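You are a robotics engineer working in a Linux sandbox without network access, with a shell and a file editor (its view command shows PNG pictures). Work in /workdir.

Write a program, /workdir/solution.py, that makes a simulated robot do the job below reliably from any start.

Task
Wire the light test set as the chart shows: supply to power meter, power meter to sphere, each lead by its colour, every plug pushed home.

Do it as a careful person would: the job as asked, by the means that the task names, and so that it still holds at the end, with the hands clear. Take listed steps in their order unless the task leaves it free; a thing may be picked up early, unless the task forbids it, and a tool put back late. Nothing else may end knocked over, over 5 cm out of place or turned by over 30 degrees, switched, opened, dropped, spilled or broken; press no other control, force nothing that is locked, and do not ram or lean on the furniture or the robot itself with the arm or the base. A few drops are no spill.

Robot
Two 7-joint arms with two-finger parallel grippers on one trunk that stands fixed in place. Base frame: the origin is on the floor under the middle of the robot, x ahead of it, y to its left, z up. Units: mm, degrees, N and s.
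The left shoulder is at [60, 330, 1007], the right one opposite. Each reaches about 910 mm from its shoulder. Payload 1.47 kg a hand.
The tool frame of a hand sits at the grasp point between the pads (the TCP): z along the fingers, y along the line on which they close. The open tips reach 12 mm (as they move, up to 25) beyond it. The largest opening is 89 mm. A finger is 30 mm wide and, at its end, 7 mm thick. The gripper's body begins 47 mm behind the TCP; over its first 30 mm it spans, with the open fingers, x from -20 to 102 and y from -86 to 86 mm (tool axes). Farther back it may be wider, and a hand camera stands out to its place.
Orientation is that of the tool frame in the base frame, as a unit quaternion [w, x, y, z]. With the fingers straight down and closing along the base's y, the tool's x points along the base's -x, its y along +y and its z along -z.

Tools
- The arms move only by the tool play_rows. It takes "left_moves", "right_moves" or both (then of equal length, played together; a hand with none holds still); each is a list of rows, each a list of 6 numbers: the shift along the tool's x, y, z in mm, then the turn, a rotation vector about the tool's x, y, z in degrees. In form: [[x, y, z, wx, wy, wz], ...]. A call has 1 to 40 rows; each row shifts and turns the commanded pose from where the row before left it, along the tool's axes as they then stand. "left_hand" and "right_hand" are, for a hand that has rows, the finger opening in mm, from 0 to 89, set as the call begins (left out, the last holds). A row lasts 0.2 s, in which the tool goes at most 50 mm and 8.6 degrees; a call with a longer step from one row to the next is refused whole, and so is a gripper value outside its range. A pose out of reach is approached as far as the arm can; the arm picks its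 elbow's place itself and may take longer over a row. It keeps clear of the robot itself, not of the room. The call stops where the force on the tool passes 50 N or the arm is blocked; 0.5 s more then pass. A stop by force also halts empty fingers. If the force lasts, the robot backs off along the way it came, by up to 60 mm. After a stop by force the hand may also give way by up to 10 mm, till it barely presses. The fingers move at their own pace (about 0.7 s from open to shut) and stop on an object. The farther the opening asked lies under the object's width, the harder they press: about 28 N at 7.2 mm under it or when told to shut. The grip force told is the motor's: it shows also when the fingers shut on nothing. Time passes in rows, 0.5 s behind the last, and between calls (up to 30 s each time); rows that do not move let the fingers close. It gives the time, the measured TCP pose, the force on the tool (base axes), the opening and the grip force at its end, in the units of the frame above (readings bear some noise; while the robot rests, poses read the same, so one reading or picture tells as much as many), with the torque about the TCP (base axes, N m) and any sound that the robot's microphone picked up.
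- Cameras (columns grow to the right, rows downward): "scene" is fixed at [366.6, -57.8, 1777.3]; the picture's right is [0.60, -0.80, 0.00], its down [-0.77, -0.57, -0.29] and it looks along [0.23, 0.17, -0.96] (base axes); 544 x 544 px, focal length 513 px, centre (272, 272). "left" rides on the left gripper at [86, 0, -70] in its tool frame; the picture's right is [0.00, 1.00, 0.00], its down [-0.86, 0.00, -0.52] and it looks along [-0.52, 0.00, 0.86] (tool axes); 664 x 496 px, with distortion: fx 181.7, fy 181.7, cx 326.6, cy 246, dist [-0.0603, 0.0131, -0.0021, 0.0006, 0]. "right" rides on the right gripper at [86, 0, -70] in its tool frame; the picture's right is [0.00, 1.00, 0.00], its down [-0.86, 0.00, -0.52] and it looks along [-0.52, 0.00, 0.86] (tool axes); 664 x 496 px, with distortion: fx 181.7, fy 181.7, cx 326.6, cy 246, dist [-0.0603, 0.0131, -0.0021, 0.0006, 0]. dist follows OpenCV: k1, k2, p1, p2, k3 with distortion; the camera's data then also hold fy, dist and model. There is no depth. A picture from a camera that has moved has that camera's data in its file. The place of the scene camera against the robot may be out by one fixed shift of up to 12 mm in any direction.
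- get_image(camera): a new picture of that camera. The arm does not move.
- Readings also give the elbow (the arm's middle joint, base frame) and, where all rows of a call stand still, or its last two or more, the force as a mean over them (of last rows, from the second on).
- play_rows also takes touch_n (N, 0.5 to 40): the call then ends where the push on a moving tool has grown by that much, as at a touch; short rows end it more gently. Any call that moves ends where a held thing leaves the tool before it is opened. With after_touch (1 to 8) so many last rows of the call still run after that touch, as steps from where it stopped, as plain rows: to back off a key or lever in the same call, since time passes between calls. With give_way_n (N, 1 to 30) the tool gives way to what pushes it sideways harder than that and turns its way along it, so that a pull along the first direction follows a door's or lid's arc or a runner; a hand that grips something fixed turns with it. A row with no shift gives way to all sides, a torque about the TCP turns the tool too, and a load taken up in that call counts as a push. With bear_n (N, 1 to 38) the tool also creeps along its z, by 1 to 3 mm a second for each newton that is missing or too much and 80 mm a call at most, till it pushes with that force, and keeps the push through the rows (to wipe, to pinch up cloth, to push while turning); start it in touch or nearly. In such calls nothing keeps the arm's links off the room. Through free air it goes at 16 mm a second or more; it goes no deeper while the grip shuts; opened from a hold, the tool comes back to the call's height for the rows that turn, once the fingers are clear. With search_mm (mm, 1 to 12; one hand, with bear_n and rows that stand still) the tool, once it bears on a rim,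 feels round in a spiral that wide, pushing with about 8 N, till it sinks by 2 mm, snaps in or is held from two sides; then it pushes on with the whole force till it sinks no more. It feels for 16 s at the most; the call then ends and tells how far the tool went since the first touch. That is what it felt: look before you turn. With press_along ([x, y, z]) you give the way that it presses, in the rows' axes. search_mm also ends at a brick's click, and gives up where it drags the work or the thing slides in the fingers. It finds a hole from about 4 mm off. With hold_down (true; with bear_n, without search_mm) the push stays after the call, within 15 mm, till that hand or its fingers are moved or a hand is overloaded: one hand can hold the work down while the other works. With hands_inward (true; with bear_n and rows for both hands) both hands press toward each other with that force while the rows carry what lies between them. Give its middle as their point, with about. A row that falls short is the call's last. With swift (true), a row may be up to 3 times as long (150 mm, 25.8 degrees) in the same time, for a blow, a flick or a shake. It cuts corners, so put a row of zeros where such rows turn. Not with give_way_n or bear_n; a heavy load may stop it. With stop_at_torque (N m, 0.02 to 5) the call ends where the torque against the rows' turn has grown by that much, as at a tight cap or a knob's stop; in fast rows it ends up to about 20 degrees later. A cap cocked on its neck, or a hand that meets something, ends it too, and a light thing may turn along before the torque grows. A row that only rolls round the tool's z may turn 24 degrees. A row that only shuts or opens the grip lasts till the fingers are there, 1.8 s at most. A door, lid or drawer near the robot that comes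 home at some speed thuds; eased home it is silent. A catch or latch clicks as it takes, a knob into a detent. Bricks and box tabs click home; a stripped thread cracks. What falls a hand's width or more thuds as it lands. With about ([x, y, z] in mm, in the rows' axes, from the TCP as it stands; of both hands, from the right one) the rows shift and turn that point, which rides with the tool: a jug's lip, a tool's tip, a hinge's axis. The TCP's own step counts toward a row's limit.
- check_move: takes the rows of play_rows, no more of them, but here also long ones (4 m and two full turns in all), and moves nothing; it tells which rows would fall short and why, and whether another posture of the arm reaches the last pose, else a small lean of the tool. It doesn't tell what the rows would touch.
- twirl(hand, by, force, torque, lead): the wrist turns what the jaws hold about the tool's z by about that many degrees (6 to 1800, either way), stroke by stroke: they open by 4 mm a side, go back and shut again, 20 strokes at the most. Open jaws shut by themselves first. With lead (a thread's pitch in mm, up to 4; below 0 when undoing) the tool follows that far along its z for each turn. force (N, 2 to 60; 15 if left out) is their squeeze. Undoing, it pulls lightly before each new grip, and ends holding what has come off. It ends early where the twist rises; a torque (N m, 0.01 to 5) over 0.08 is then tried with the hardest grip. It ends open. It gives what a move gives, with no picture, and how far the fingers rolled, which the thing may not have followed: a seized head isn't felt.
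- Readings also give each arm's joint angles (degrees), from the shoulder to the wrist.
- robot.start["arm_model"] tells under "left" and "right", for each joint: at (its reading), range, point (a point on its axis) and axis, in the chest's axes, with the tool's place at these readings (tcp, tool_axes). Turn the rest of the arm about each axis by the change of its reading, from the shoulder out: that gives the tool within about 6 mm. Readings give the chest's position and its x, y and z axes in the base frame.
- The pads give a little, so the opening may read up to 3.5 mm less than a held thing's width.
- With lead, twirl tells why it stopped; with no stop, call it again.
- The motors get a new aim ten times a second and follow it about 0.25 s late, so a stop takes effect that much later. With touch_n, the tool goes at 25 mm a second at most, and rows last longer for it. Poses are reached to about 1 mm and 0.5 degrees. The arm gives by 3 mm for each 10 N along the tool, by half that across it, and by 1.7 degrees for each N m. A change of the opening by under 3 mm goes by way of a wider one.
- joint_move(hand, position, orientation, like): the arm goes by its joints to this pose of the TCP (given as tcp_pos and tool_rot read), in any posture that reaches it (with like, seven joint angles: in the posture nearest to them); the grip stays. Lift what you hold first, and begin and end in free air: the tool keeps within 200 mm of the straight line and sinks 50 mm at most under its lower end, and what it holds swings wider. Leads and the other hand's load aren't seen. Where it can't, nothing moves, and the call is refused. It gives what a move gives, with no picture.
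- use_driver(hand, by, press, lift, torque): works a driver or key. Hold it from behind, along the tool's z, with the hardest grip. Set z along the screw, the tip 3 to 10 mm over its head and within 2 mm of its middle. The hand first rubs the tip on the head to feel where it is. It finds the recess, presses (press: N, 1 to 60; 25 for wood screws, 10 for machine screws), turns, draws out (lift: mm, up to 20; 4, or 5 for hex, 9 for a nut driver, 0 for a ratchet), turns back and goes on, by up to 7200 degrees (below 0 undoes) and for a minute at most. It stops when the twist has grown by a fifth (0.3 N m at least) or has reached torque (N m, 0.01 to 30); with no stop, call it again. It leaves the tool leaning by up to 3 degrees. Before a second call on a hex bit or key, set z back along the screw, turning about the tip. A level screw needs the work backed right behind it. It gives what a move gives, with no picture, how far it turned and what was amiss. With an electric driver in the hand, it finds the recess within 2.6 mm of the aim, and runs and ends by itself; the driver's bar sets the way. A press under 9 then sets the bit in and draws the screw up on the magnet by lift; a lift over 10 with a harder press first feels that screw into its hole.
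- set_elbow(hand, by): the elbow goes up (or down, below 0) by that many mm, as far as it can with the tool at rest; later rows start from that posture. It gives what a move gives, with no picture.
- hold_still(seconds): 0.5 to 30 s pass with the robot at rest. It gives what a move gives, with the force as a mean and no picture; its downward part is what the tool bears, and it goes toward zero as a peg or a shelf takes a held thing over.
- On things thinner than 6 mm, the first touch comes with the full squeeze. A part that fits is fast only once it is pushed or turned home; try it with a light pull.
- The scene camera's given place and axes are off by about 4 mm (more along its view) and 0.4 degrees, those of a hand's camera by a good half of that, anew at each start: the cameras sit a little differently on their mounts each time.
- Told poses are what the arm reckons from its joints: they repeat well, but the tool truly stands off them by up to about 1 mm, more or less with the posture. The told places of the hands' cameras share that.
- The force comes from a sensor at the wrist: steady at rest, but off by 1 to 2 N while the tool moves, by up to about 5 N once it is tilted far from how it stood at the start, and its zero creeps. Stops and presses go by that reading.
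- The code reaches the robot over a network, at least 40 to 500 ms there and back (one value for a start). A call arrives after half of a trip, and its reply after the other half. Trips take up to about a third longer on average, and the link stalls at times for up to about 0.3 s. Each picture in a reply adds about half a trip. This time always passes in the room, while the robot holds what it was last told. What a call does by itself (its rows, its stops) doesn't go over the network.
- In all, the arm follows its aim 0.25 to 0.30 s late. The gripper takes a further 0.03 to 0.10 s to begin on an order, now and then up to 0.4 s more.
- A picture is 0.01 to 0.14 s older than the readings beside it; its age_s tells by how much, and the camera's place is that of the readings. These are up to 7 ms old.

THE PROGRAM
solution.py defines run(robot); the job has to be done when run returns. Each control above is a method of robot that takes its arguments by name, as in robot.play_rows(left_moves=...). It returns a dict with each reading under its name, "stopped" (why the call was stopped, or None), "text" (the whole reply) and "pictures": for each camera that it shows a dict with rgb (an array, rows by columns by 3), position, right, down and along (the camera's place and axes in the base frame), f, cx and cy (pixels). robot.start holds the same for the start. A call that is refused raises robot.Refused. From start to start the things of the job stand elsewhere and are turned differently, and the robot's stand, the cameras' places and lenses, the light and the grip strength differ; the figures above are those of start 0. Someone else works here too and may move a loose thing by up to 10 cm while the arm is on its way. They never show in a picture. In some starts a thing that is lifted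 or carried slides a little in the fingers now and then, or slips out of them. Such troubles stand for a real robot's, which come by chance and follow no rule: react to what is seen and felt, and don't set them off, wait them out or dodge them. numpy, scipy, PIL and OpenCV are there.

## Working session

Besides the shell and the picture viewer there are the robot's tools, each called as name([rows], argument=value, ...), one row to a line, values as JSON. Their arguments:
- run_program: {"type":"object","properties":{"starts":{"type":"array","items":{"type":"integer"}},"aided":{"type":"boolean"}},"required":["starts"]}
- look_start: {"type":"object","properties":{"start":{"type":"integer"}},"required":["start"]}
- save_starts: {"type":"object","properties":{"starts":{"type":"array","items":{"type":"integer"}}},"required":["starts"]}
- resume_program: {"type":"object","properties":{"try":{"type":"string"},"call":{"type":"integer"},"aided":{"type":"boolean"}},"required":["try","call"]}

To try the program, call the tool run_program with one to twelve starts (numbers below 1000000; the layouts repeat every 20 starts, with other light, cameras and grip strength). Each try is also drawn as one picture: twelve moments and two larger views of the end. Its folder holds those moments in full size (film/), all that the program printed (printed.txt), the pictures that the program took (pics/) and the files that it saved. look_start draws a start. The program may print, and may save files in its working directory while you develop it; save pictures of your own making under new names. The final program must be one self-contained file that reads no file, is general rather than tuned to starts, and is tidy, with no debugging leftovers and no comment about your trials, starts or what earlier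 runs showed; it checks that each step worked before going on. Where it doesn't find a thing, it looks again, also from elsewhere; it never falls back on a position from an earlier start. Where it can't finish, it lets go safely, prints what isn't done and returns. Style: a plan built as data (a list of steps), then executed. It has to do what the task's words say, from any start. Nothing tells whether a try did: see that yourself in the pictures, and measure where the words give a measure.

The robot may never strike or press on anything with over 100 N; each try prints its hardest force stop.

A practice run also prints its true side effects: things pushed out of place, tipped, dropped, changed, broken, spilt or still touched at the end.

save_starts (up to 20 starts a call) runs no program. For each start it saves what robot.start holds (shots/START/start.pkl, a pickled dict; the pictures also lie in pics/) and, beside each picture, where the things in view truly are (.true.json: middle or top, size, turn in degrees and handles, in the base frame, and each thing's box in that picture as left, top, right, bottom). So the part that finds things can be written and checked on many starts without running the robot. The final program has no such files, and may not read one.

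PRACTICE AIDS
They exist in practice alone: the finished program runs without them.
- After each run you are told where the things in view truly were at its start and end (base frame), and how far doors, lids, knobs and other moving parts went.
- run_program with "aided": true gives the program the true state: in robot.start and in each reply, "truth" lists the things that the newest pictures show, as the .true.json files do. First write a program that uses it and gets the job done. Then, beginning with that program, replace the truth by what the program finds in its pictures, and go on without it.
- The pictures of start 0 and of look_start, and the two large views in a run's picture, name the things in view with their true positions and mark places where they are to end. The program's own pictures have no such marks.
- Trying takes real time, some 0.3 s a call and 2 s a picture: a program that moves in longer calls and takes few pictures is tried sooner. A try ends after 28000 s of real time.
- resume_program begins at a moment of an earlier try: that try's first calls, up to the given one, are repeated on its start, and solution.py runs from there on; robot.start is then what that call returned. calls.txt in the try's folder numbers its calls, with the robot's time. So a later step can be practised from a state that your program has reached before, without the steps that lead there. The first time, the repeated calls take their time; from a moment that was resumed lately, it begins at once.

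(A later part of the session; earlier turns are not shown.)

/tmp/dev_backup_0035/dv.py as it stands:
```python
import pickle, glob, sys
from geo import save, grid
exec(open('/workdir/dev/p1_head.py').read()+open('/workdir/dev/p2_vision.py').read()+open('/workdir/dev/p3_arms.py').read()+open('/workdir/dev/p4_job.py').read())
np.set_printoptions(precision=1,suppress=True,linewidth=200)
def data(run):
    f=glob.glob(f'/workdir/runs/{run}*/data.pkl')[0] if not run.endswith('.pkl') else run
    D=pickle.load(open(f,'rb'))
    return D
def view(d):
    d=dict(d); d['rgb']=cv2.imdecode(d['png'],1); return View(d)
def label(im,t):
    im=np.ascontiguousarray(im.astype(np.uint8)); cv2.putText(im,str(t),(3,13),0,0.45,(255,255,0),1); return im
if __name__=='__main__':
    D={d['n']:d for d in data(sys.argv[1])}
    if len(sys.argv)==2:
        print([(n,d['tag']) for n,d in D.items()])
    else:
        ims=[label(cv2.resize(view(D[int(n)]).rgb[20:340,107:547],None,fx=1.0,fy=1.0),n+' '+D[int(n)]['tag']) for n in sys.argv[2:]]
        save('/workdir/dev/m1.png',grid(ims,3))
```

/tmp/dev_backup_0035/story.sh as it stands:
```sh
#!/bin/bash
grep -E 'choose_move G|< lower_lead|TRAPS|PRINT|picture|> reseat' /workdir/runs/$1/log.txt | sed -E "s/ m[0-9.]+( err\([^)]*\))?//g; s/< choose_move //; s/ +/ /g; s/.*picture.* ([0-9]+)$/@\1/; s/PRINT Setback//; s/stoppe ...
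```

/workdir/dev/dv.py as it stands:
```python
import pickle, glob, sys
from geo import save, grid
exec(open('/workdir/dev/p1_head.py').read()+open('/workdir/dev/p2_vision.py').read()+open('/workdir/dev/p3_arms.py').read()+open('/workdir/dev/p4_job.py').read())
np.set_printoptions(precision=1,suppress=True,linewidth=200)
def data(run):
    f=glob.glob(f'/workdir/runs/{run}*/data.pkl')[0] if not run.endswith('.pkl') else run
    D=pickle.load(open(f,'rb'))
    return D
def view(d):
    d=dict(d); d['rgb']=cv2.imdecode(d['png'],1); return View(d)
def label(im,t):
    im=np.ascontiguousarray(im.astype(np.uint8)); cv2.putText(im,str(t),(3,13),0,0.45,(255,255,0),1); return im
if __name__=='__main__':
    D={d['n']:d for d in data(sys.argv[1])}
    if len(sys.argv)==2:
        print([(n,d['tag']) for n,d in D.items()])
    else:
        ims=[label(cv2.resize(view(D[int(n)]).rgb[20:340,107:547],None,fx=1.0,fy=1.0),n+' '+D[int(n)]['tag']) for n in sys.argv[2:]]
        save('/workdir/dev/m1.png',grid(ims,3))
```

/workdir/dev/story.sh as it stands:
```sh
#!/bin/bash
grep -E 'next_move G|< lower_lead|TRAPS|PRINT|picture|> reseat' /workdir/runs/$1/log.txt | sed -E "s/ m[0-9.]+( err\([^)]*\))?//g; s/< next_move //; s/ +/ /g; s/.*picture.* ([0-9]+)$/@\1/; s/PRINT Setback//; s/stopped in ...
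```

```bash
cd /workdir/dev && cat p4_job.py
```

```text
# ---------------------------------------------------------------------- grasps

CARRY = 60.0        # a plug is carried this far over the bench, above all cables
LOOKOUT = 160.0     # the TCP's height over the bench between plugs
STANDOFF = 50.0     # from the pin's tip to the socket, while lining up
FEW = 15            # so many points of a grasp's room may seem taken by noise

# Points on the outside of the gripper, its camera and the wrist, in the tool's axes.
HAND_OUTLINE = np.array([(x, y * side, z) for side in (-1, 0, 1) for x, y, z in (
    (-15, 22, 25), (15, 22, 25), (-18, 45, -25), (18, 45, -25), (-20, 58, -50), (20, 58, -50),
    (-38, 50, -80), (38, 50, -80), (-62, 35, -85), (-62, 35, -120), (-45, 45, -160), (45, 45, -160),
    (-45, 45, -220), (45, 45, -220), (102, 22, -52), (115, 22, -80), (100, 22, -100))], float)


def box_points(thing, radius, start, end, half_width, low):
    """Points of a box round a lying thing of this radius: along its axis, to its sides, and over the bench."""
    grid = np.meshgrid(np.arange(start, end, 1.5), np.linspace(-half_width, half_width, round(half_width / 0.75) + 1),
                       np.arange(low, SOCKET_HEIGHT + 5.0, 3.0) - radius)
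    return thing.centre + np.stack(grid, axis=-1).reshape(-1, 3) @ [thing.axis, heading(thing.yaw + 90), UP]


@dataclass(frozen=True)
class Grasp:
    """A way to hold a plug, or a stretch of its cable, from above."""
    kind: str
    opening: float
    tilt: float
    along: float                    # the pads' middle on the plug's axis
    clearance: float                # the fingertips' height over the bench
    radius: float = PLUG_RADIUS     # of what is held
    turn: float = 0.0               # the hand's heading less the plug's

    def pose(self, plug):
        """Where the hand is when it holds a plug at this place."""
        tilt = np.radians(self.tilt)
        depth = FINGER_END + (self.clearance - self.radius + FINGER_HALF_WIDTH * np.sin(tilt)) / np.cos(tilt)
        pose = Pose(plug.centre + self.along * plug.axis, plug.yaw + self.turn, self.tilt)
        return pose.moved(-depth * pose.frame[:, 2])

    def room(self, plug):
        """Points of the room that the fingers need."""
        return box_points(plug, self.radius, self.along - FINGER_HALF_WIDTH - 1.0, self.along + FINGER_HALF_WIDTH + 1.0,
                          self.opening / 2 + FINGER_THICKNESS, 10.0 if self.kind == "light" else 2.0)


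# Holds firm enough to push a plug home, best first.
FIRM_GRASPS = [Grasp("firm", opening, tilt, along, 1.2)
               for along, tilt, opening in product((-5.0, -12.0), (10.0, 15.0), (26.0, 21.0, 18.0))]
# Holds that pass over cables on the bench, good for laying a plug down elsewhere.
LIGHT_GRASPS = [Grasp("light", opening, tilt, along, 4.8)
                for along, tilt, opening in product((-5.0, -14.0, 6.0), (4.0, 14.0), (26.0, 20.0))]
# A hold on the cable, for towing a plug out from under others.
CABLE_GRASP = Grasp("cable", 17.0, 2.0, 0.0, 0.5, CABLE_RADIUS)
# A wider one, for lifting a cable that may not lie flat.
TUG_GRASP = replace(CABLE_GRASP, kind="tug", opening=26.0)


@dataclass
class Move:
    """A grasp on a plug or a stretch of cable, where to bring it, and how much speaks against that."""
    grasp: Grasp
    thing: Plug
    goal: Plug
    cost: float
    back: float = 0.0    # how far it is drawn back on the bench before it is lifted

    @property
    def grip(self):
        return self.grasp.pose(self.thing)

    @property
    def route(self):
        """The hand's way from the grip to the goal."""
        start, end = self.grip.moved(-self.back * self.thing.axis), self.grasp.pose(self.goal)
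        top = start.position[2] + (3.0 if self.grasp.kind == "cable" else CARRY)
        return [self.grip.moved(2.0 * UP), start.moved(2.0 * UP), start.at_height(top), end.at_height(top), end]


# --------------------------------------------------------------------- the job

PUSH = 18.0         # N, as are the next two
HARD_PUSH = 26.0
SNAG = 7.0          # a pull that tells of a cable drawn taut
WIGGLE = 1.2        # frees a pin that binds in its socket
EASY = 20.0         # a move that costs less is made without looking for others
BLOCKED = 1e5       # the cost of a move that cannot be made
MOST_SLIDE = 3.0    # a plug that sits farther off in the fingers is taken anew; 1 mm more for each setback


class Job:
    """What is known of the test set, and the steps that wire it."""

    def __init__(self, robot):
        self.robot = robot
        self.arms = [Arm(robot, "left"), Arm(robot, "right")]
        self.arm = self.arms[0]    # the one at work; the other rests
        self.panel = None
        self.bench = None          # its height
        self.touches = []          # the heights at which the fingers have felt it
        self.wired = set()         # sockets whose plugs are home
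        self.doubtful = set()      # sockets in which a plug may stand without being home
        self.last_seen = {}        # colour: where its loose plugs were
        self.setbacks = Counter()  # by socket
        self.tried = []            # the moves so far
        self.socket = None         # the one being worked for
        self.grasp = None          # how something is being held
        self.wary = False          # whether a cable may lie round a finger

    # Getting about

    def use(self, arm):
        if arm is not self.arm:
            self.arm.rest()
            self.arm = arm

    def arms_for(self, y):
        """Both arms, the better one for work at this place across the bench first."""
        return sorted(self.arms, key=lambda arm: -y * arm.outward - 140.0 * (arm is self.arm))

    def is_clear(self, route):
        """Whether the hand keeps off the instruments all along the route."""
        poses = route[:1] + [pose for a, b in zip(route, route[1:]) for pose in a.steps_to(b, 20.0, 10.0)]
        points = np.concatenate([pose.position + HAND_OUTLINE @ pose.frame.T for pose in poses])
        sphere = (self.panel.socket("sphere N") + self.panel.socket("sphere L")) / 2
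        sphere = sphere + SPHERE_DEPTH * self.panel.inward + (SPHERE_HEIGHT - SOCKET_HEIGHT) * UP
        off_cases = np.maximum(self.panel.gap(points), points[:, 2] - self.bench - CASE_HEIGHT)
        return min(off_cases.min(), np.linalg.norm(points - sphere, axis=1).min() - SPHERE_RADIUS) > 4.0

    def lookout(self, pose):
        """A high pose near this one, from which the hand can go anywhere."""
        back = max(0.0, 60.0 + 60.0 * min(abs(pose.yaw) / 90.0, 1.0) - self.panel.gap(pose.position))
        return pose.at_height(self.bench + LOOKOUT).moved(-back * self.panel.inward)

    def in_socket(self, socket, gap=BODY_END - PIN_END):
        """The socket's plug in line with it, with this gap before the pin; pushed home if none is given."""
        centre = self.panel.socket(socket) - (gap + PIN_END) * self.panel.inward
        return Plug(SOCKET_COLOUR[socket], centre, self.panel.yaw)

    def look_down(self, y, gap, height=LOOKOUT, tilt=5.0):
        """A view of the bench with the TCP at this place across it and this far from the panel."""
        self.use(self.arms_for(y)[0])
        place = self.panel.first + (self.panel.first[1] - y) * self.panel.right - gap * self.panel.inward
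        self.arm.travel(Pose(place, self.panel.yaw, tilt).at_height(self.bench + height), opening=26.0)
        view = self.arm.look()
        view.keep_to_bench(self.panel, self.bench)
        return view

    def look_at(self, place):
        """A close view from as straight above the place as the instruments allow."""
        return self.look_down(place[1], max(self.panel.gap(place) - 75.0, 42.0), height=115.0, tilt=2.0)

    # Finding things

    def get_ready(self):
        """Put both arms at rest and sight each camera in on its own fingertips."""
        for arm in sorted(self.arms, key=lambda arm: -arm.position[1] * arm.outward):
            arm.rest()
            arm.set_fingers(89.0)
            for shift in ([-50, 40 * arm.outward, -60], [80, -120 * arm.outward, 0], [-30, 80 * arm.outward, 60]):
                error = find_mount_error(arm.look(), arm.position, arm.frame, arm.width)
                if error is not None:
                    arm.mount_error += arm.frame.T @ error
                    break
                arm.go(arm.pose.moved(np.array(shift, float)))

    def find_sockets(self):
        for x, y, z in ((470, 150, 950), (430, 100, 920), (450, 240, 980)):
            views = []
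            for arm in self.arms[::-1]:
                arm.go(Pose(np.array([x, y * arm.outward, z], float), 0.0, 30.0), opening=89.0)
                views.append(arm.look())
                arm.rest()
            self.panel = find_panel(views)
            if self.panel is not None:
                self.bench = self.panel.first[2] - SOCKET_HEIGHT
                return
        raise Setback("the row of sockets is not to be seen")

    def feel_bench(self):
        """Touch a bare spot of the mat, to learn its height more closely than pictures tell it."""
        middle = self.in_socket("meter IN L", 100.0).centre - (SOCKET_HEIGHT - PLUG_RADIUS) * UP
        view = self.look_down(middle[1], 60.0)
        points = sheet(middle, self.panel.right, self.panel.inward, 150, 70, 2.0)
        bare = np.pad(view.sample(view.mat, points) > 0.5, 1)
        spot, _ = best_place(points, ndimage.distance_transform_edt(bare)[1:-1, 1:-1])
        pose = FIRM_GRASPS[0].pose(Plug("", spot, self.panel.yaw))
        self.come_down(FIRM_GRASPS[0], pose)
        self.arm.go(*self.approach(pose)[::-1])

    def loose_plugs(self, view, colour):
        return find_plugs(view, colour, self.bench, [self.in_socket(socket, -12.0) for socket in SOCKET_ROW])

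    def locate(self, empty):
        """The loose plugs for these sockets, and the views taken; looks along the bench if need be."""
        wanted = Counter(SOCKET_COLOUR[socket] for socket in empty)
        y = np.mean([self.last_seen.get(SOCKET_COLOUR[socket], self.panel.socket(socket))[1] for socket in empty])
        found, views = {colour: [] for colour in wanted}, []
        for aside, gap in product((0, -110, 110, -300, 300), (60, 170)):
            count = sum(len(plugs) for plugs in found.values())
            if count == len(empty) or (count and len(views) >= 2):
                break
            views.append(self.look_down(np.clip(y + aside, -480, 480), gap))
            for colour in wanted:
                found[colour] = distinct(found[colour] + self.loose_plugs(views[-1], colour))[:wanted[colour]]
        for colour, plugs in found.items():
            if plugs:
                self.last_seen[colour] = np.mean([plug.centre for plug in plugs], axis=0)
        return [plug for plugs in found.values() for plug in plugs], views

    def look_again(self, plug):
        """The plug as a close view shows it, or None if it does not, and that view."""
        view = self.look_at(plug.centre)
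        seen = [other for other in self.loose_plugs(view, plug.colour) + [fit_plug(view, plug)]
                if np.linalg.norm(other.centre - plug.centre) < 20]
        best = min(seen, key=lambda other: other.misfit, default=None)
        if best is None or best.misfit > 0.45:
            return None, view
        return (best if best.misfit < plug.misfit + 0.08 else plug), view

    def unseen(self, sockets, gap):
        """Those of the sockets that show no plug of their colour, looked at from up to three places."""
        y = np.mean([self.panel.socket(socket)[1] for socket in sockets])
        for aside in (0.0, 70.0, -70.0):
            if sockets:
                view = self.look_down(y + aside, 60.0)
                sockets = [socket for socket in sockets if not shows_plug(view, self.in_socket(socket, gap))]
        return sockets

    # Choosing what to do

    def crowding(self, views, room, thing):
        """How much of other leads there is in this room round the thing. Cables arch up only near the sockets."""
        gap, offset = self.panel.gap(room), (room - self.panel.first) @ self.panel.right
        if any(((gap < 55.0) & (np.abs(offset - SOCKET_ROW[socket]) < PLUG_RADIUS)).any() for socket in self.wired):
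            return BLOCKED
        arch = np.maximum(SOCKET_HEIGHT + 5.0 - (gap - 90.0) / 3.0, 17.0)
        return 2.0 * max(in_the_way(views, room[room[:, 2] < self.bench + arch][None], thing) - FEW, 0)

    def pair_up(self, plugs, empty):
        """Each plug with its socket, so that no lead crosses itself."""
        for colour in CHROMA:
            sockets = [socket for socket in empty if SOCKET_COLOUR[socket] == colour]
            ends = sorted((plug for plug in plugs if plug.colour == colour), key=lambda plug: -plug.centre[1])
            if len(ends) == 1:
                sockets.sort(key=lambda socket: np.linalg.norm(self.panel.socket(socket) - ends[0].centre))
            yield from zip(ends, sockets)

    def covers(self, socket, plugs):
        """How many of the plugs will lie under the cable that arches out of this socket."""
        lead = [self.in_socket(other, 140.0).centre for other in SOCKET_ROW
                if SOCKET_COLOUR[other] == SOCKET_COLOUR[socket]]
        bend = self.in_socket(socket, 90.0).centre
        cable = np.concatenate([np.linspace(self.in_socket(socket, 0.0).centre, bend),
                                np.linspace(bend, np.mean(lead, axis=0))])
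        return sum(np.linalg.norm((cable - plug.centre)[:, :2], axis=1).min() < 30.0 for plug in plugs)

    def traps(self, views, plug, socket):
        """Where the plug's cable runs under a finished lead of the other stage that it would hook on its way."""
        stage = next(stage for stage in STAGES if socket in stage)
        colours = {SOCKET_COLOUR[other] for other in self.wired.difference(stage)}
        return [place for view, colour in product(views, colours)
                if crossing(view, view.shares[colour], plug.centre, self.in_socket(socket, STANDOFF).centre)
                for place in underpasses(view, plug, colour)]

    def lower_lead(self, plugs):
        """The colour of the lead that passes under the other nearest to the panel; None if the two do not cross."""
        view = self.look_down(np.mean([plug.centre[1] for plug in plugs]), 160.0)
        crossings = [(self.panel.gap(place), plug.colour) for plug, other in product(plugs, plugs)
                     if plug.colour != other.colour for place in underpasses(view, plug, other.colour)]
        return min(crossings, default=(0.0, None))[1]

    def choose_plug(self, plugs, empty, views):
        """The next plug and its socket.

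        One lead is done at a time: the upper one first, or the two would wind round each other. Its harder
        plug goes first, while the lead is slack, but a trapped one last: by then it can be towed out sideways.
        """
        pairs = list(self.pair_up(plugs, empty))
        lower = self.lower_lead(plugs) if empty in STAGES else None
< truncated lines 281-360 >
...rn=turn), plug, Plug(plug.colour, place, part * plug.yaw), cost, back)
                      for part, turn, place in product((0.0, 0.5), (0, 180, -180), places)]
        return moves

    def cable_moves(self, plug, views, traps):
        """Moves that tow the plug, by a bare stretch of its cable, past the traps to where it lies free."""
        view, path = views[-1], trace_cable(views[-1], plug, CABLE_LENGTH / 2)
        last = max((k for k, trap in product(range(len(path)), traps)
                    if np.linalg.norm((path[k].centre - trap)[:2]) < PIN_END), default=1)
        level = lambda thing, radius: replace(thing, centre=np.array([*thing.centre[:2], self.bench + radius]))
        spots = [level(spot, PLUG_RADIUS) for spot in path[last + 1:] or path[-1:]
                 if 70.0 < self.panel.gap(spot.centre) < 250.0]
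        if not spots:
            return []
        spot = min(spots, key=lambda spot: self.crowding(views, FIRM_GRASPS[1].room(spot), spot))
        pull = np.linalg.norm(spot.centre - plug.centre) + 10.0
        anchors = [self.in_socket(socket, -SLEEVE_END - BODY_END).centre for socket in self.wired
                   if SOCKET_COLOUR[socket] == plug.colour]
        moves = []
        for k in range(2, len(path) - 1, 2):
            grip = level(replace(path[k], yaw=wrap(np.mean([near.yaw for near in path[k - 1:k + 2]]))), CABLE_RADIUS)
            goal = replace(grip, centre=grip.centre - pull * grip.axis + 3.0 * UP)
            slack = CABLE_LENGTH - 50.0 - 6.0 * k
            taut = sum(max(np.linalg.norm(goal.centre - anchor) - slack, 0.0) for anchor in anchors)
            cost = (120.0 + 2.0 * k + self.crowding(views, CABLE_GRASP.room(grip), grip) + 5.0 * taut
                    + 6.0 * crossing(view, view.others(plug.colour), grip.centre, goal.centre))
            moves += [Move(replace(CABLE_GRASP, turn=turn), grip, goal, cost)
                      for turn in (0, 180, -180) if abs(grip.yaw + turn) < 120]
        return moves

    def tug_moves(self, views):
        """Moves that shift the lead by its cable, so that a plug which hides or rests on cables comes to lie free."""
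        socket = self.panel.socket(self.socket)
        for view in views:
            for grip in find_stretches(view, SOCKET_COLOUR[self.socket], self.bench):
                gap, side = self.panel.gap(grip.centre), np.sign((socket - grip.centre) @ self.panel.right)
                if gap > 110.0:
                    goal = grip.centre + 80.0 * side * self.panel.right + 20.0 * self.panel.inward + 10.0 * UP
                    slant = abs((grip.centre - view.origin) @ heading(grip.yaw + 90))
                    cost = self.crowding(views, TUG_GRASP.room(grip), grip) + slant - 0.5 * gap
                    yield from (Move(replace(TUG_GRASP, turn=turn), grip, replace(grip, centre=goal), cost)
                                for turn in (0, 180, -180) if abs(grip.yaw + turn) < 120)

    def choose_move(self, plug, views):
        """What to do with this plug; where it is hemmed in, look from the side and along its cable first."""
        traps = self.traps(views, plug, self.socket)
        move = self.first_possible(move for move in self.firm_moves(plug, views)
                                   if self.cost(move) < EASY and not traps)
        if move is None:
            aside = plug.centre - 80.0 * self.arm.outward * self.panel.right
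            views = [*views, self.look_at(aside), self.look_at(plug.centre - 75.0 * plug.axis)]
            lifts = [replace(lift, cost=lift.cost + 400.0 * bool(traps))
                     for lift in self.firm_moves(plug, views) + self.light_moves(plug, views)]
            move = self.first_possible(lifts + self.cable_moves(plug, views, traps))
        return move

    def next_move(self, empty):
        """The next move for these sockets: for a plug in view, or else a tug at the lead of one that is not."""
        plugs, views = self.locate(empty)
        self.socket, move = empty[0], None
        if plugs:
            plug, self.socket = self.choose_plug(plugs, empty, views)
            plug, view = self.look_again(plug)
            views.append(view)
            if plug is not None:
                move = self.choose_move(plug, views)
            elif not self.setbacks[self.socket]:
                raise Setback(f"the plug for {self.socket} is no longer where it was seen")
        move = move or self.first_possible(self.tug_moves(views))
        if move is None:
            raise Setback(f"there is no way to get at the plug for {self.socket}")
        self.tried.append(move)
        return move

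    # Handling a lead

    def come_down(self, grasp, pose):
        """Feel down to the pose with open fingers; for all but a light grasp, by way of the bench itself."""
        arm = self.arm
        arm.go(*self.approach(pose), opening=grasp.opening)
        arm.go(pose.moved(20.0 * UP), pace=20.0, within=1.2, touch_n=SNAG)
        if grasp.kind == "light":
            if arm.feel(pose.position - arm.position) and arm.position[2] > pose.position[2] + 3.0:
                raise Setback("a finger came down on something")
        else:
            touched = arm.feel(pose.position - arm.position - 16.0 * UP)
            rise = arm.position[2] + grasp.clearance - pose.position[2]
            if not touched or rise > (2.5 if self.touches else 10.0):
                raise Setback("the fingers did not come down on the bench")
            self.touches.append(self.bench + rise)
            self.bench = median_low(self.touches)
            self.panel.first[2] = self.bench + SOCKET_HEIGHT
            arm.shift(pose.position + rise * UP - arm.position)

    def take(self, move):
        """Come down astride the plug or cable, and grip it."""
        self.wary = True
        self.come_down(move.grasp, move.grip)
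        self.grasp = grasp = move.grasp
        self.arm.set_fingers(0.0)
        width = self.arm.width
        if not -2.5 < width - 2 * grasp.radius < (1.5 if grasp.kind == "firm" else 4.5):
            self.let_go()
            raise Setback(f"the fingers shut to {width:.1f} mm, which is not the width they went for")

    def check_hold(self):
        if self.arm.width < self.grasp.radius / 2:
            raise Setback("the lead has slipped out of the fingers")

    def carry(self, move):
        self.arm.go(*move.route, pace=20.0, touch_n=SNAG)
        self.check_hold()

    def let_go(self):
        self.arm.set_fingers(self.grasp.opening)
        self.grasp = None

    def put_down(self):
        """Lay what is held on the bench, away from the panel."""
        arm = self.arm
        if arm.width > CABLE_RADIUS:
            arm.feel(min(self.panel.gap(arm.position) - 85.0, 0.0) * self.panel.inward, SNAG)
            lying = self.grasp.pose(Plug("", (self.bench + self.grasp.radius + 1.0) * UP, 0.0))
            arm.feel((lying.position[2] - arm.position[2]) * UP, SNAG)
        self.let_go()

    def withdraw(self):
        """Lay down what is still held, and draw the hand back from the panel and up.

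        Where a cable may lie round a finger, the hand feels its way on to its resting place, beyond the leads' reach.
        """
        if self.grasp is not None:
            self.put_down()
        arm = self.arm
        if self.panel is None or (arm.position[2] > self.bench + LOOKOUT - 50.0 and not self.wary):
            return
        for pull, opening in ((SNAG, 35.0), (SNAG, 60.0), (SNAG, 80.0), (2 * SNAG, 50.0), (3 * SNAG, 26.0)):
            back = arm.pose.moved(-np.clip(45.0 - self.panel.gap(arm.position), 0.0, 6.0) * self.panel.inward)
            route = [back, back.at_height(self.bench + 110.0), self.lookout(back)] + [arm.resting_place] * self.wary
            self.wary = bool(arm.play(arm.rows_through(route, 30.0, 7.0), touch_n=pull))
            if not self.wary:
                return
            # A cable that has caught on a finger drops off when the hand gives way to it.
            way = 30.0 * unit(arm.reading("contact_force") * [1, 1, 0] + self.panel.inward) - 20.0 * UP
            arm.feel(way - max(60.0 - self.panel.gap(arm.position + way), 0.0) * self.panel.inward, 2 * SNAG)
            arm.set_fingers(opening)
        raise Setback("the hand is caught in a cable")

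    def line_up(self):
        """Check the plug in the fingers; tells the hand's pose that puts its pin on the hole."""
        arm, view = self.arm, self.arm.look()
        due = self.in_socket(self.socket, STANDOFF)
        held = replace(due, centre=due.centre + arm.position - self.grasp.pose(due).position)
        slide, setbacks = find_slide(view, held), self.setbacks[self.socket]
        sits_right = setbacks > 2 if slide is None else abs(slide) <= MOST_SLIDE + setbacks
        if not sits_right:
            raise Setback("the plug does not sit right in the fingers")
        if colour_of(view, held, 8.0, 13.0) != held.colour:
            raise Setback(f"the plug in the fingers is not {held.colour}")
        hole = find_hole(view, self.panel, self.socket)
        if hole is None:
            arm.go(self.grasp.pose(self.in_socket(self.socket, STANDOFF / 2)), pace=15.0, touch_n=SNAG)
            hole = find_hole(arm.look(), self.panel, self.socket)
        aside = 0.0 if hole is None else (hole - self.panel.socket(self.socket)) @ self.panel.right
        return self.grasp.pose(self.in_socket(self.socket, 0.0)).moved(aside * self.panel.right)

    def insert(self):
        """Feel the pin into the hole, push until it snaps, try it with a light pull, and let go."""
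        arm, inward = self.arm, self.panel.inward
        arm.go(self.line_up().moved(-9.0 * inward), pace=15.0, within=0.7, touch_n=SNAG)
        arm.feel(30.0 * inward)
        self.check_hold()
        self.doubtful.add(self.socket)
        snapped = arm.press(inward, PUSH, search_mm=5.0)
        home = self.grasp.pose(self.in_socket(self.socket)).position
        for wiggle in (0.0, WIGGLE):
            if not snapped and (home - arm.position) @ inward < 11.0 and arm.width > PLUG_RADIUS:
                snapped = arm.press(inward, HARD_PUSH, wiggle)
        arm.ease(inward)
        if not snapped:
            arm.shift(-25.0 * inward, pace=2.5)
            arm.sounds.discard("pop")
            raise Setback(f"the plug did not snap into {self.socket}")
        slack = arm.load(inward)
        arm.shift(-2.5 * inward, pace=1.0)
        holds = arm.load(inward) - slack > 1.2
        arm.shift(5.0 * inward, pace=1.5)
        self.let_go()
        if arm.has_heard("pop") or not holds:
            raise Setback(f"the plug does not hold in {self.socket}")
        self.doubtful.remove(self.socket)
        self.wired.add(self.socket)
        self.wary = False

    def reseat(self):
        """Grip a plug that stands in its socket, and press it home."""
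        grasp, plug = FIRM_GRASPS[0], self.in_socket(self.socket, -8.0)
        self.use(self.arms_for(2 * plug.centre[1])[0])
        arm, pose = self.arm, grasp.pose(plug)
        arm.go(*self.approach(pose), pose.moved(25.0 * UP), opening=grasp.opening)
        arm.feel(pose.position - arm.position)
        arm.set_fingers(0.0)
        gripped = arm.width > PLUG_RADIUS
        if gripped:
            arm.press(self.panel.inward, HARD_PUSH, WIGGLE)
            arm.ease(self.panel.inward)
        arm.set_fingers(grasp.opening)
        if not gripped:
            raise Setback(f"the fingers found no plug in {self.socket}")
        self.wired.add(self.socket)

    def advance(self, empty):
        """Bring one loose plug home, or else to where it can be taken better."""
        for socket in sorted(self.doubtful.intersection(empty)):
            self.doubtful.remove(socket)
            if not self.unseen([socket], -10.0):
                self.socket = socket
                return self.reseat()
        move = self.next_move(empty)
        self.take(move)
        self.carry(move)
        if move.grasp.kind == "firm":
            self.insert()

    def still_empty(self, stages):
        """The sockets without a plug in the first stage that has any. A pop puts all plugs in doubt."""
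        if any([arm.has_heard("pop") for arm in self.arms]):
            self.doubtful |= self.wired
            self.wired.clear()
        empty = ([socket for socket in stage if socket not in self.wired] for stage in stages)
        return next(filter(None, empty), [])

    def connect(self, stages):
        """Take on the next plug of these stages; tells whether there was one."""
        self.withdraw()
        empty = self.still_empty(stages)
        if empty:
            self.advance(empty)
        return bool(empty)

    def inspect(self, stages):
        """Look at the sockets of these stages; any that does not show its plug counts as empty again."""
        for sockets in stages[::-1]:
            lost = self.unseen(sockets, BODY_END - PIN_END)
            self.wired.difference_update(lost)
            self.doubtful.update(lost)

    def clear_away(self):
        self.withdraw()
        self.arm.rest()

    def recover(self):
        """Let go and clear the hands after a setback; tells whether that worked."""
        for _ in range(3):
            with suppress(Setback, self.robot.Refused):
                self.clear_away()
                return True
        return False


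# -------------------------------------------------------------------- the plan

@dataclass
class Step:
    """A step of the plan. Its action is repeated after a setback, and while it tells of more to do."""
    name: str
    action: Callable
    arguments: tuple = ()
    rounds: int = 3

    def carry_out(self, job):
        """Tells whether the step is done."""
        for _ in range(self.rounds):
            try:
                if not self.action(job, *self.arguments):
                    return True
            except (Setback, job.robot.Refused) as setback:
                print(f"Setback: {setback}.")
                job.setbacks[job.socket] += 1
                if not job.recover():
                    break
        return False


PLAN = [
    Step("get the hands ready", Job.get_ready),
    Step("find the sockets", Job.find_sockets),
    Step("feel the bench", Job.feel_bench),
    Step("wire the supply to the power meter", Job.connect, (STAGES[:1],), rounds=30),
    Step("look those leads over", Job.inspect, (STAGES[:1],)),
    Step("wire the power meter to the sphere", Job.connect, (STAGES,), rounds=30),
    Step("look all leads over", Job.inspect, (STAGES,)),
    Step("see to any plug that has come loose", Job.connect, (STAGES,), rounds=15),
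    Step("clear the hands", Job.clear_away),
]


def run(robot):
    job = Job(robot)
    for number, step in enumerate(PLAN):
        if not step.carry_out(job):
            job.recover()
            print(f"Not done: {'; '.join(left.name for left in PLAN[number:])}.")
            return
    print("All four leads are wired as the chart shows.")
```

```bash
cd /workdir/dev && sed -n 276,362p p4_job.py; cat p8_faults.py; ./story.sh 034_start148 | tail -80
```

```text
        One lead is done at a time: the upper one first, or the two would wind round each other. Its harder
        plug goes first, while the lead is slack, but a trapped one last: by then it can be towed out sideways.
        """
        pairs = list(self.pair_up(plugs, empty))
        lower = self.lower_lead(plugs) if empty in STAGES else None
        hemmed_in = {socket: self.crowding(views, FIRM_GRASPS[2].room(plug), plug) > 0 for plug, socket in pairs}
        trapped = {socket for plug, socket in pairs if self.traps(views, plug, socket)}

        def drawback(pair):
            plug, socket = pair
            lead = [other for other in SOCKET_ROW if SOCKET_COLOUR[other] == plug.colour]
            twins = [other for other in plugs if other.colour == plug.colour and other is not plug]
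            strangers = [other for other in plugs if other.colour != plug.colour]
            for_lead = (5 * (plug.colour == lower) - 6 * len(self.wired.intersection(lead))
                        - 3 * bool(trapped.intersection(lead))
                        + sum(self.covers(other, strangers) + hemmed_in.get(other, 0) for other in lead))
            for_plug = (100.0 * self.covers(socket, twins) - 200.0 * hemmed_in[socket] + 400.0 * (socket in trapped)
                        + sum(0.3 * np.linalg.norm(self.panel.socket(socket) - twin.centre) for twin in twins))
            return 400.0 * for_lead + for_plug + 300.0 * max(self.setbacks[socket] - 2, 0)

        return min(pairs, key=drawback)

    def approach(self, grip):
        above = grip.moved(CARRY * UP)
        return [self.lookout(above), above]

    def cost(self, move):
        """A move's cost, raised where much the same has been tried before."""
        return move.cost + sum(300.0 * np.exp(-np.linalg.norm(move.grip.position - other.grip.position) / 15.0)
                               for other in self.tried
                               if (other.grasp.kind, other.thing.colour) == (move.grasp.kind, move.thing.colour))

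    def first_possible(self, moves):
        """The cheapest of the moves that an arm can carry out, with that arm put to work; None if none."""
        out_of_reach = set()
        for move in sorted(moves, key=self.cost):
            route = [*self.approach(move.grip), move.grip, *move.route]
            like = (move.grasp.tilt, move.grasp.turn, move.goal.yaw, *move.goal.centre)
            if move.cost >= BLOCKED or like in out_of_reach or not self.is_clear(route):
                continue
            if move.grasp.kind == "firm":
                route.append(route[-1].moved((STANDOFF + 26.0) * self.panel.inward))
            # A wrist turns farther outward than inward, so the heading counts as well as the place.
            for arm in self.arms_for(move.goal.centre[1] + np.clip(2 * move.grip.yaw, -200, 200)):
                if all(-70 < pose.yaw * arm.outward < 240 for pose in route):
                    self.use(arm)
                    if arm.reaches(route):
                        return move
            out_of_reach.add(like)
        return None

    def draw_back(self, grasp, plug, views):
        """How far the plug has to be drawn back to get its front out from under other cables."""
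        start = grasp.along + FINGER_HALF_WIDTH
        front = box_points(plug, PLUG_RADIUS, start, PIN_END + 2.0, PLUG_RADIUS, 11.0)
        return PIN_END + 15.0 - start if self.crowding(views, front, plug) else 0.0

    def firm_moves(self, plug, views):
        """Moves that bring the plug right before its socket."""
        goal = self.in_socket(self.socket, STANDOFF)
        return [Move(grasp, plug, goal, rank + 3.0 * self.crowding(views, grasp.room(plug), plug),
                     self.draw_back(grasp, plug, views)) for rank, grasp in enumerate(FIRM_GRASPS)]

    def free_places(self, plug, views):
        """Bare spots on the mat for the plug, the handiest for its socket first."""
        wish = self.in_socket(self.socket, 100.0).centre
        wish[2] = plug.centre[2]
        points = sheet((wish + plug.centre) / 2, self.panel.right, self.panel.inward, 300, 200, 2.0)
        bare = np.max([view.sample(view.mat, points) + plug.masked(view, points) for view in views], axis=0) > 0.5
        taken = np.max([view.sample(view.others(plug.colour), points) for view in views], axis=0) > 0.4
        room = ndimage.uniform_filter((bare & ~taken).astype(float), (37, 27))
        gap, moved = self.panel.gap(points), np.linalg.norm(points - plug.centre, axis=2)
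        cost = 3000 * (1 - room) + np.linalg.norm(points - wish, axis=2) + 0.5 * moved
        cost[(gap < 80) | (gap > 200) | (moved < 25)] = np.inf
        for _ in range(3):
            place, _ = best_place(points, -cost)
            cost[np.linalg.norm(points - place, axis=2) < 60] = np.inf
            yield place + 12.0 * UP

    def light_moves(self, plug, views):
        """Moves that lay the plug, held either way round, on a bare spot with its pin towards the panel."""
        moves, places = [], list(self.free_places(plug, views))
        for grasp in LIGHT_GRASPS:
            cost, back = 80.0 + 2.0 * self.crowding(views, grasp.room(plug), plug), self.draw_back(grasp, plug, views)
            moves += [Move(replace(grasp, turn=turn), plug, Plug(plug.colour, place, part * plug.yaw), cost, back)
                      for part, turn, place in product((0.0, 0.5), (0, 180, -180), places)]
        return moves


# ======================= fault injection (development only)
_FN = [0]
_FR = [None]
_carry0 = Job.carry
_take0 = Job.take
def _plan(self):
    if _FR[0] is None:
        rng = np.random.default_rng(int(abs(self.panel.first[0] * 1000)) % 100000)
        picks = rng.choice(np.arange(2, 11), 3, replace=False)
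        _FR[0] = rng, dict(zip(picks.tolist(), ["perch", "perch", "perch"]))
    return _FR[0]
def _take_f(self, move):
    rng, plan = _plan(self)
    if move.grasp.kind == "firm":
        _FN[0] += 1
        if plan.get(_FN[0]) == "slide":
            d = float(rng.choice([-6.0, -4.0, 4.0, 6.0]))
            print("Setback FAULT slide", d)
            move = replace(move, thing=replace(move.thing, centre=move.thing.centre + d * move.thing.axis))
    return _take0(self, move)
def _carry_f(self, move):
    rng, plan = _plan(self)
    kind = plan.get(_FN[0]) if move.grasp.kind == "firm" else None
    if kind in (None, "slide"):
        return _carry0(self, move)
    r = move.route
    if kind == "perch":
        route = r
        near = sorted(self.wired, key=lambda s: abs(self.panel.socket(s)[1] - (r[0].position[1] + r[-1].position[1]) / 2))[:2]
        for _ in range(30 * bool(near)):
            spot = self.in_socket(near[rng.integers(len(near))], rng.uniform(10, 60))
            spot = replace(spot, yaw=rng.uniform(-55, 55), centre=spot.centre + 20 * UP + rng.uniform(-5, 5) * self.panel.right)
            end = move.grasp.pose(spot)
            trial = r[:3] + [end.at_height(r[2].position[2]), end]
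            if self.is_clear(trial) and self.arm.reaches(trial):
                route = trial
                break
    elif kind == "drop_end":
        route = r + [r[-1].moved(rng.uniform(0, 40) * self.panel.inward)]
    else:
        part = rng.uniform(0, 1)
        mid = Pose(r[2].position + part * (r[3].position - r[2].position), r[2].yaw + part * (r[3].yaw - r[2].yaw), r[2].tilt)
        route = r[:3] + [mid]
        if kind == "drop_far":
            for _ in range(20):
                far = replace(r[2], yaw=r[2].yaw + rng.uniform(-40, 40)).moved(rng.uniform(50, 100) * heading(rng.uniform(0, 360)))
                if self.is_clear(r[:3] + [far]) and self.arm.reaches(r[:3] + [far]):
                    route = r[:3] + [far]
                    break
    print("Setback FAULT", kind, route[-1].position, round(route[-1].yaw))
    self.arm.go(*route, pace=20.0, touch_n=SNAG)
    self.arm.set_fingers(24.0)
    self.arm.set_fingers(0.0)
    self.check_hold()
    raise Setback("FAULT: still held")
Job.take, Job.carry = _take_f, _carry_f
@5 @10 @12 @16 @22 @30 @33 @36
[ 50.2] G(firm o26 t10 a-5 c1.2 r0) cost 0 back 0 <red [546.9 330.2 747.3] -0> to [531.4 310.1 780.3] 0 @44 @54 @57
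[ 89.7] G(firm o26 t10 a-5 c1.2 r0) cost 0 back 0 <red [545.6 230.6 747.1] -3> to [531.5 145.1 780.1] 0 @65 @75 @78
[ 131.0] G(firm o26 t10 a-5 c1.2 r0) cost 0 back 0 <black [503.9 91. 747.2] -21> to [531.5 90.1 780.2] 0 @86 @96 @99
[ 171.0] G(firm o26 t10 a-5 c1.2 r0) cost 0 back 0 <black [540.6 185.5 747.2] -25> to [531.4 250.1 780.2] 0 @107 @118 @124 @127
[ 220.3] < lower_lead yellow @130
[ 222.4] G(firm o26 t10 a-5 c1.2 r0) cost 0 back 0 <blue [ 515.4 -160.8 747.3] -18> to [531.5 -44.9 780.3] 0
[ 234.2]  FAULT perch [544.3 149.3 821.7] -48
[ 253.2] : the lead has slipped out of the fingers. @147 @150
[ 288.7] < lower_lead blue @153
[ 290.8] G(firm o26 t10 a-5 c1.2 r0) cost 0 back 0 <yellow [505.5 18.9 747.3] 16> to [531.5 10.1 780.3] 0 @161 @171 @174
[ 330.8] G(firm o26 t10 a-5 c1.2 r0) cost 0 back 0 <yellow [533.9 -79.7 747.3] 18> to [ 531.6 -209.9 780.3] 0
[ 341.6]  FAULT perch [539.3 22.1 821.6] -53
[ 352.4] : the lead has slipped out of the fingers. @193 @196
[ 385.5] G(firm o26 t10 a-5 c1.2 r0) cost 0 back 0 <yellow [560. 43.2 747.2] 8> to [ 531.6 -209.9 780.2] 0 @204
[ 434.1] : the plug did not snap into sphere L. @221 @224 @227 @230 @233
[ 475.4] G(firm o26 t10 a-5 c1.2 r0) cost 0 back 0 <yellow [ 538.8 -217.2 747.2] 4> to [ 531.6 -209.9 780.2] 0
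[ 486.4]  FAULT perch [559.3 15.8 821.6] -41
[ 502.4] : the lead has slipped out of the fingers. @250 @253 @258 @261 @264
[ 543.5] G(cable o17 t2 a0 c0.5 r0) cost 152 back 0 <blue [437.7 98.5 742.2] 23> to [388.1 77.9 745.2] 23 @280 @283 @288 @291 @294
[ 599.7] G(cable o17 t2 a0 c0.5 r0) cost 156 back 0 <blue [377.7 73.1 742.2] 37> to [316.7 27.8 745.2] 37 @311 @314 @320
[ 658.7] G(firm o26 t10 a-12 c1.2 r0) cost 6 back 44 <blue [435.3 99.2 747.2] 14> to [531.5 -44.9 780.2] 0 @328 @341 @344 @347
[ 719.0] G(firm o26 t10 a-5 c1.2 r0) cost 0 back 0 <blue [ 464.5 -141.2 747.2] -81> to [ 531.6 -149.9 780.2] 0 @355 @365 @368 @371 @374
[ 771.9] G(cable o17 t2 a0 c0.5 r0) cost 1432 back 0 <yellow [528.4 -18.2 742.2] 75> to [ 480. -192.7 745.2] 75
[ 781.2] : the fingers did not come down on the bench. @386 @390 @395 @398 @403 @406 @409 @412
[ 835.7] G(cable o17 t2 a0 c0.5 r0) cost 300 back 0 <yellow [506.1 -94. 742.2] 86> to [ 498.7 -189.3 745.2] 86
[ 852.4] : the left arm was stopped:  @430 @433 @436 @439
[ 897.3] G(cable o17 t2 a0 c0.5 r0) cost 1266 back 0 <yellow [524.7 -26.2 742.2] 78> to [ 486.4 -201.4 745.2] 78
[ 907.4] : the fingers did not come down on the bench. @449 @452 @455 @458
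[ 943.2] G(cable o17 t2 a0 c0.5 r0) cost 1146 back 0 <yellow [527.9 -29.9 742.2] 83> to [ 507.1 -205.6 745.2] 83
[ 953.5] : the fingers did not come down on the bench. @468 @471 @477 @480 @483 @486
[ 999.8] G(cable o17 t2 a0 c0.5 r-180) cost 288 back 0 <yellow [509.1 -76.5 742.2] 70> to [ 486.2 -138.4 745.2] 70
[1017.0] : the right arm was stopped:  @504 @507 @510 @513
[1053.2] G(cable o17 t2 a0 c0.5 r0) cost 1335 back 0 <yellow [ 531.2 -157.3 742.2] 3> to [ 446.6 -162.4 745.2] 3
[1062.4] : the fingers did not come down on the bench. @524 @527 @530 @533
[1090.3] G(cable o17 t2 a0 c0.5 r-180) cost 880 back 0 <yellow [517.7 -22.2 742.2] 71> to [ 487.7 -109.9 745.2] 71 @551 @555 @558 @561
[1157.3] G(light o20 t4 a6 c4.8 r0) cost 172 back 0 <yellow [484.8 -52.1 747.2] 114> to [ 481.2 -209. 759.2] 0 @580 @586 @591
[1250.3] : there is no way to get at the plug for sphere L. @596 @600 @603
[1263.4] : there is no way to get at the plug for sphere L. @608 @611 @614
[1275.3] : there is no way to get at the plug for sphere L. @619 @622 @625
[1287.0] : there is no way to get at the plug for sphere L. @630 @634 @637
[1300.0] : there is no way to get at the plug for sphere L. @642 @645 @648
[1311.9] : there is no way to get at the plug for sphere L. @653 @656 @659
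[1323.7] : there is no way to get at the plug for sphere L. @664 @668 @671
[1336.7] : there is no way to get at the plug for sphere L. @676 @679 @682
[1348.4] : there is no way to get at the plug for sphere L. @688 @691 @694
[1361.4] : there is no way to get at the plug for sphere L. @699 @703 @706 @709 @712
[1378.2] G(light o20 t14 a-14 c4.8 r0) cost 1108 back 46 <yellow [ 479.7 -209.9 747.2] 14> to [ 488.7 -233.9 759.2] 0 @725 @728 @731 @734
[1427.7] G(light o20 t14 a-14 c4.8 r180) cost 1012 back 46 <yellow [ 482.7 -221. 747.2] 19> to [ 432.2 -237.5 759.2] 0 @752 @755 @758 @761 @764
[1499.5] G(light o20 t14 a-14 c4.8 r0) cost 164 back 0 <yellow [ 438.6 -221.8 747.2] -1> to [ 466.1 -251.8 759.2] -0
[1535.7] PRINT Not done: wire the power meter to the sphere; look all leads over; see to any plug that has come loose; clear the hands. 
```

```bash
cd /workdir/dev && cat mv.py; python mv.py 034_start148:580,586,591,596,603,699,712,764
```

```text
"""mv.py run:n,n,n run:n,n -> montage"""
from dv import *
ims=[]
for a in sys.argv[1:]:
    run,ns=a.split(':'); D={d['n']:d for d in pickle.load(open(f'/workdir/runs/{run}/data.pkl','rb'))}
    for n in ns.split(','):
        ims.append(label(view(D[int(n)]).rgb[0:300,127:527],f"{run[4:]} {n}"))
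save('/workdir/dev/m1.png',grid(ims,3))
```

View /workdir/dev/m1.png

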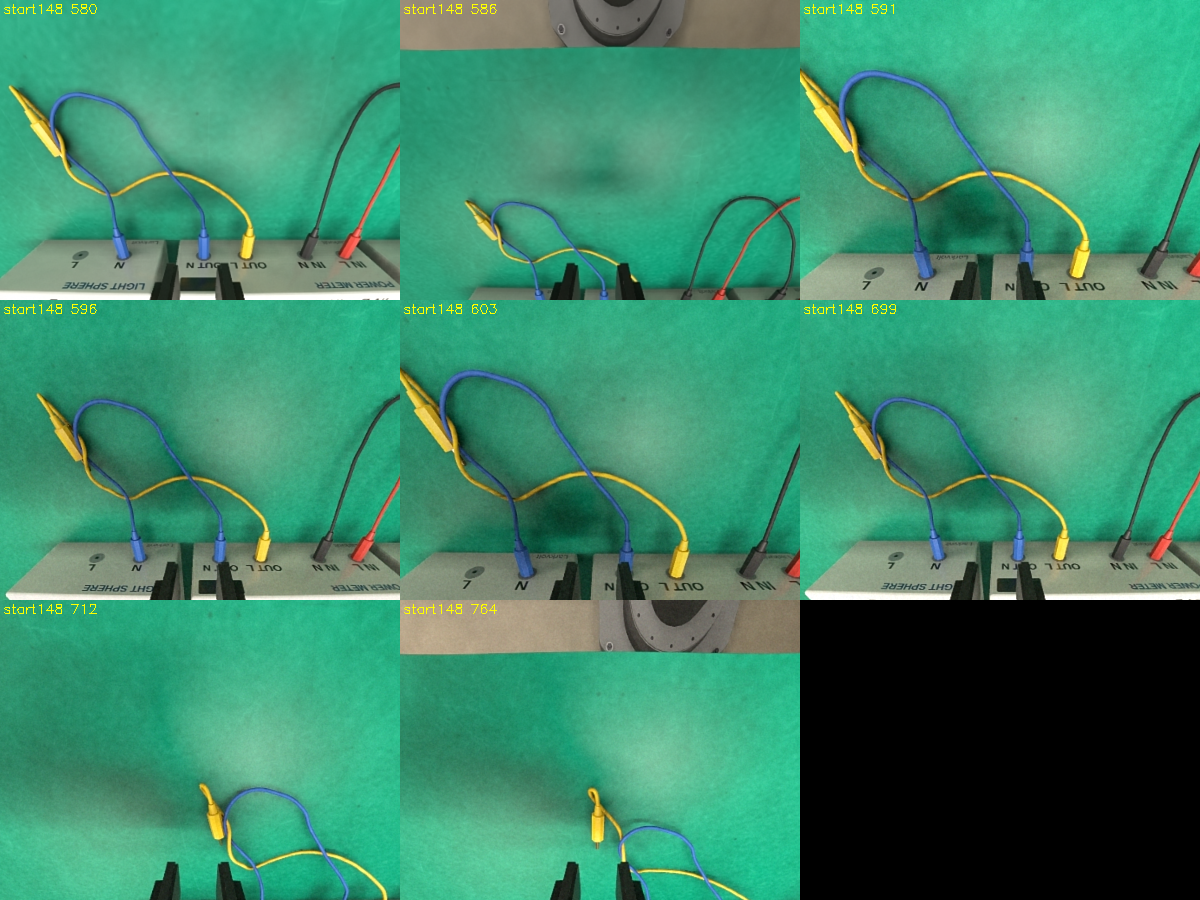

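```bash
cd /workdir/dev && cat t_room.py | head -60; cat dv.py; grep -n "" ../runs/034_start148/log.txt | sed -n '/1250\./,+14p' | cut -c1-220 | head -40
```

```text
from dv import *
import os
from multiprocessing import Pool
num=r'(-?[\d.]+)'
def cases(r):
    D={d['n']:d for d in pickle.load(open(r+'/data.pkl','rb'))}
    out=[]; pics=[]; cur=None; low=False
    for l in open(r+'/log.txt'):
        if '> locate' in l: pics=[]; cur=None
        if '> lower_lead' in l: low=True
        if '< lower_lead' in l or '> look_again' in l: low=False
        m=re.search(r'picture .* (\d+)$',l)
        if m and cur is None and not low: pics.append(int(m.group(1)))
        m=re.search(r'< choose_move G\((\w+) o(\d+) t(\d+) a(-?\d+) c([\d.]+) r(-?\d+)\) cost (\d+) back (\d+) <(\w+) \[\s*'+num+r'\s+'+num+r'\s+'+num+r'\s*\] (-?\d+)',l)
        if m:
            g=m.groups()
            cur=dict(run=os.path.basename(r),kind=g[0],grasp=(g[0],float(g[1]),float(g[2]),float(g[3]),float(g[4]),CABLE_RADIUS if g[0]=='cable' else PLUG_RADIUS),cost=int(g[6]),back=int(g[7]),colour=g[8],centre=np.array(g[9:12],float),yaw=float(g[12]),pics=[D[n] for n in pics if D[n]['tag']=='look_down'],res='ok')
            out.append(cur)
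        elif 'PRINT Setback' in l and cur and cur['res']=='ok':
            cur['res']=l.split('Setback: ')[1][:30].strip()
    return out
def mkview(d):
    v=view(d); v.lens=(d['f'],d['fy'],d['cx'],d['cy']); v.keep_to_bench(Panel(d['first'],d['yaw']),d['bench']); return v
def job_of(c):
    d=c['pics'][-1]; j=Job.__new__(Job); j.panel=Panel(d['first'],d['yaw']); j.bench=d['bench']; j.wired=d['wired']; return j
def thing_of(c): return (Stretch if c['kind']=='cable' else Plug)(c['colour'],c['centre'],c['yaw'])
if __name__=='__main__':
    C=[c for r in sorted(glob.glob('/workdir/runs/01[3-9]_*')) if 'start45' not in r or '017' in r for c in cases(r)]
    for c in C:
        for d in c['pics']: d.pop('truth',None)
    pickle.dump(C,open('/tmp/room.pkl','wb'))
    print(len(C),Counter((c['kind'],c['res']) for c in C))
    for i,c in enumerate(C):
        if c['res']!='ok': print(i,c['run'],c['grasp'][:4],c['cost'],c['back'],c['colour'],[d['n'] for d in c['pics']],c['res'])
import pickle, glob, sys
from geo import save, grid
exec(open('/workdir/dev/p1_head.py').read()+open('/workdir/dev/p2_vision.py').read()+open('/workdir/dev/p3_arms.py').read()+open('/workdir/dev/p4_job.py').read())
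np.set_printoptions(precision=1,suppress=True,linewidth=200)
def data(run):
    f=glob.glob(f'/workdir/runs/{run}*/data.pkl')[0] if not run.endswith('.pkl') else run
    D=pickle.load(open(f,'rb'))
    return D
def view(d):
    d=dict(d); d['rgb']=cv2.imdecode(d['png'],1); return View(d)
def label(im,t):
    im=np.ascontiguousarray(im.astype(np.uint8)); cv2.putText(im,str(t),(3,13),0,0.45,(255,255,0),1); return im
if __name__=='__main__':
    D={d['n']:d for d in data(sys.argv[1])}
    if len(sys.argv)==2:
        print([(n,d['tag']) for n,d in D.items()])
    else:
        ims=[label(cv2.resize(view(D[int(n)]).rgb[20:340,107:547],None,fx=1.0,fy=1.0),n+' '+D[int(n)]['tag']) for n in sys.argv[2:]]
        save('/workdir/dev/m1.png',grid(ims,3))
696:[1250.3]     #590 play_rows r 11 {'right_hand': 26.0} p [573.  -72.7 854.7] ytr [-0.2  1.7 -0.1] F [-0.2  0.   0.1] w 25.9 J [ -25   49 -122] 
697:[1250.3]     picture {'camera': 'right'} 591
698:[1250.3] < look_again [None, ]
699:[1250.3] PRINT Setback: there is no way to get at the plug for sphere L.
700:[1253.8]     #592 play_rows r 10 {} p [ 399.4 -401.1  999. ] ytr [-0.1  0.3  0.3] F [-0.4  0.2 -0.1] w 25.9 J [-112   59 -150] 
701:[1254.8]     #593 play_rows r 2 {} p [ 400.4 -400.1 1000. ] ytr [-0.1  0.  -0.2] F [-0.5  0.   0. ] w 25.9 J [-112   59 -150] 
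702:[1254.8] > next_move sphere L
703:[1254.8] > locate sphere L
704:[1257.6]     #595 play_rows r 11 {'right_hand': 26.0} p [552.  -71.9 899.1] ytr [ 0.1  4.5 -0. ] F [-0.3  0.4  0. ] w 25.9 J [ -30   40 -123] 
705:[1257.6]     picture {'camera': 'right'} 596
706:[1259.7]     #598 play_rows r 4 {'right_hand': 26.0} p [443.1 -73.9 899.7] ytr [-0.1  5.2  0.2] F [-0.2 -0.2 -0.1] w 25.9 J [ -51   30 -116] 
707:[1260.8]     #599 set_elbow r 0 {'by': -54.4594783774871} p [443.3 -73.5 900. ] ytr [-0.1  5.2  0.2] F [-0.4 -0.1 -0.2] w 25.9 J [ -48   49 -105] 
708:[1260.8]     picture {'camera': 'right'} 600
709:[1260.8] < locate [[<yellow [525.7 -73.1 747.2] 69 m0.21>], [, ]]
710:[1260.8] > look_again sphere L
```

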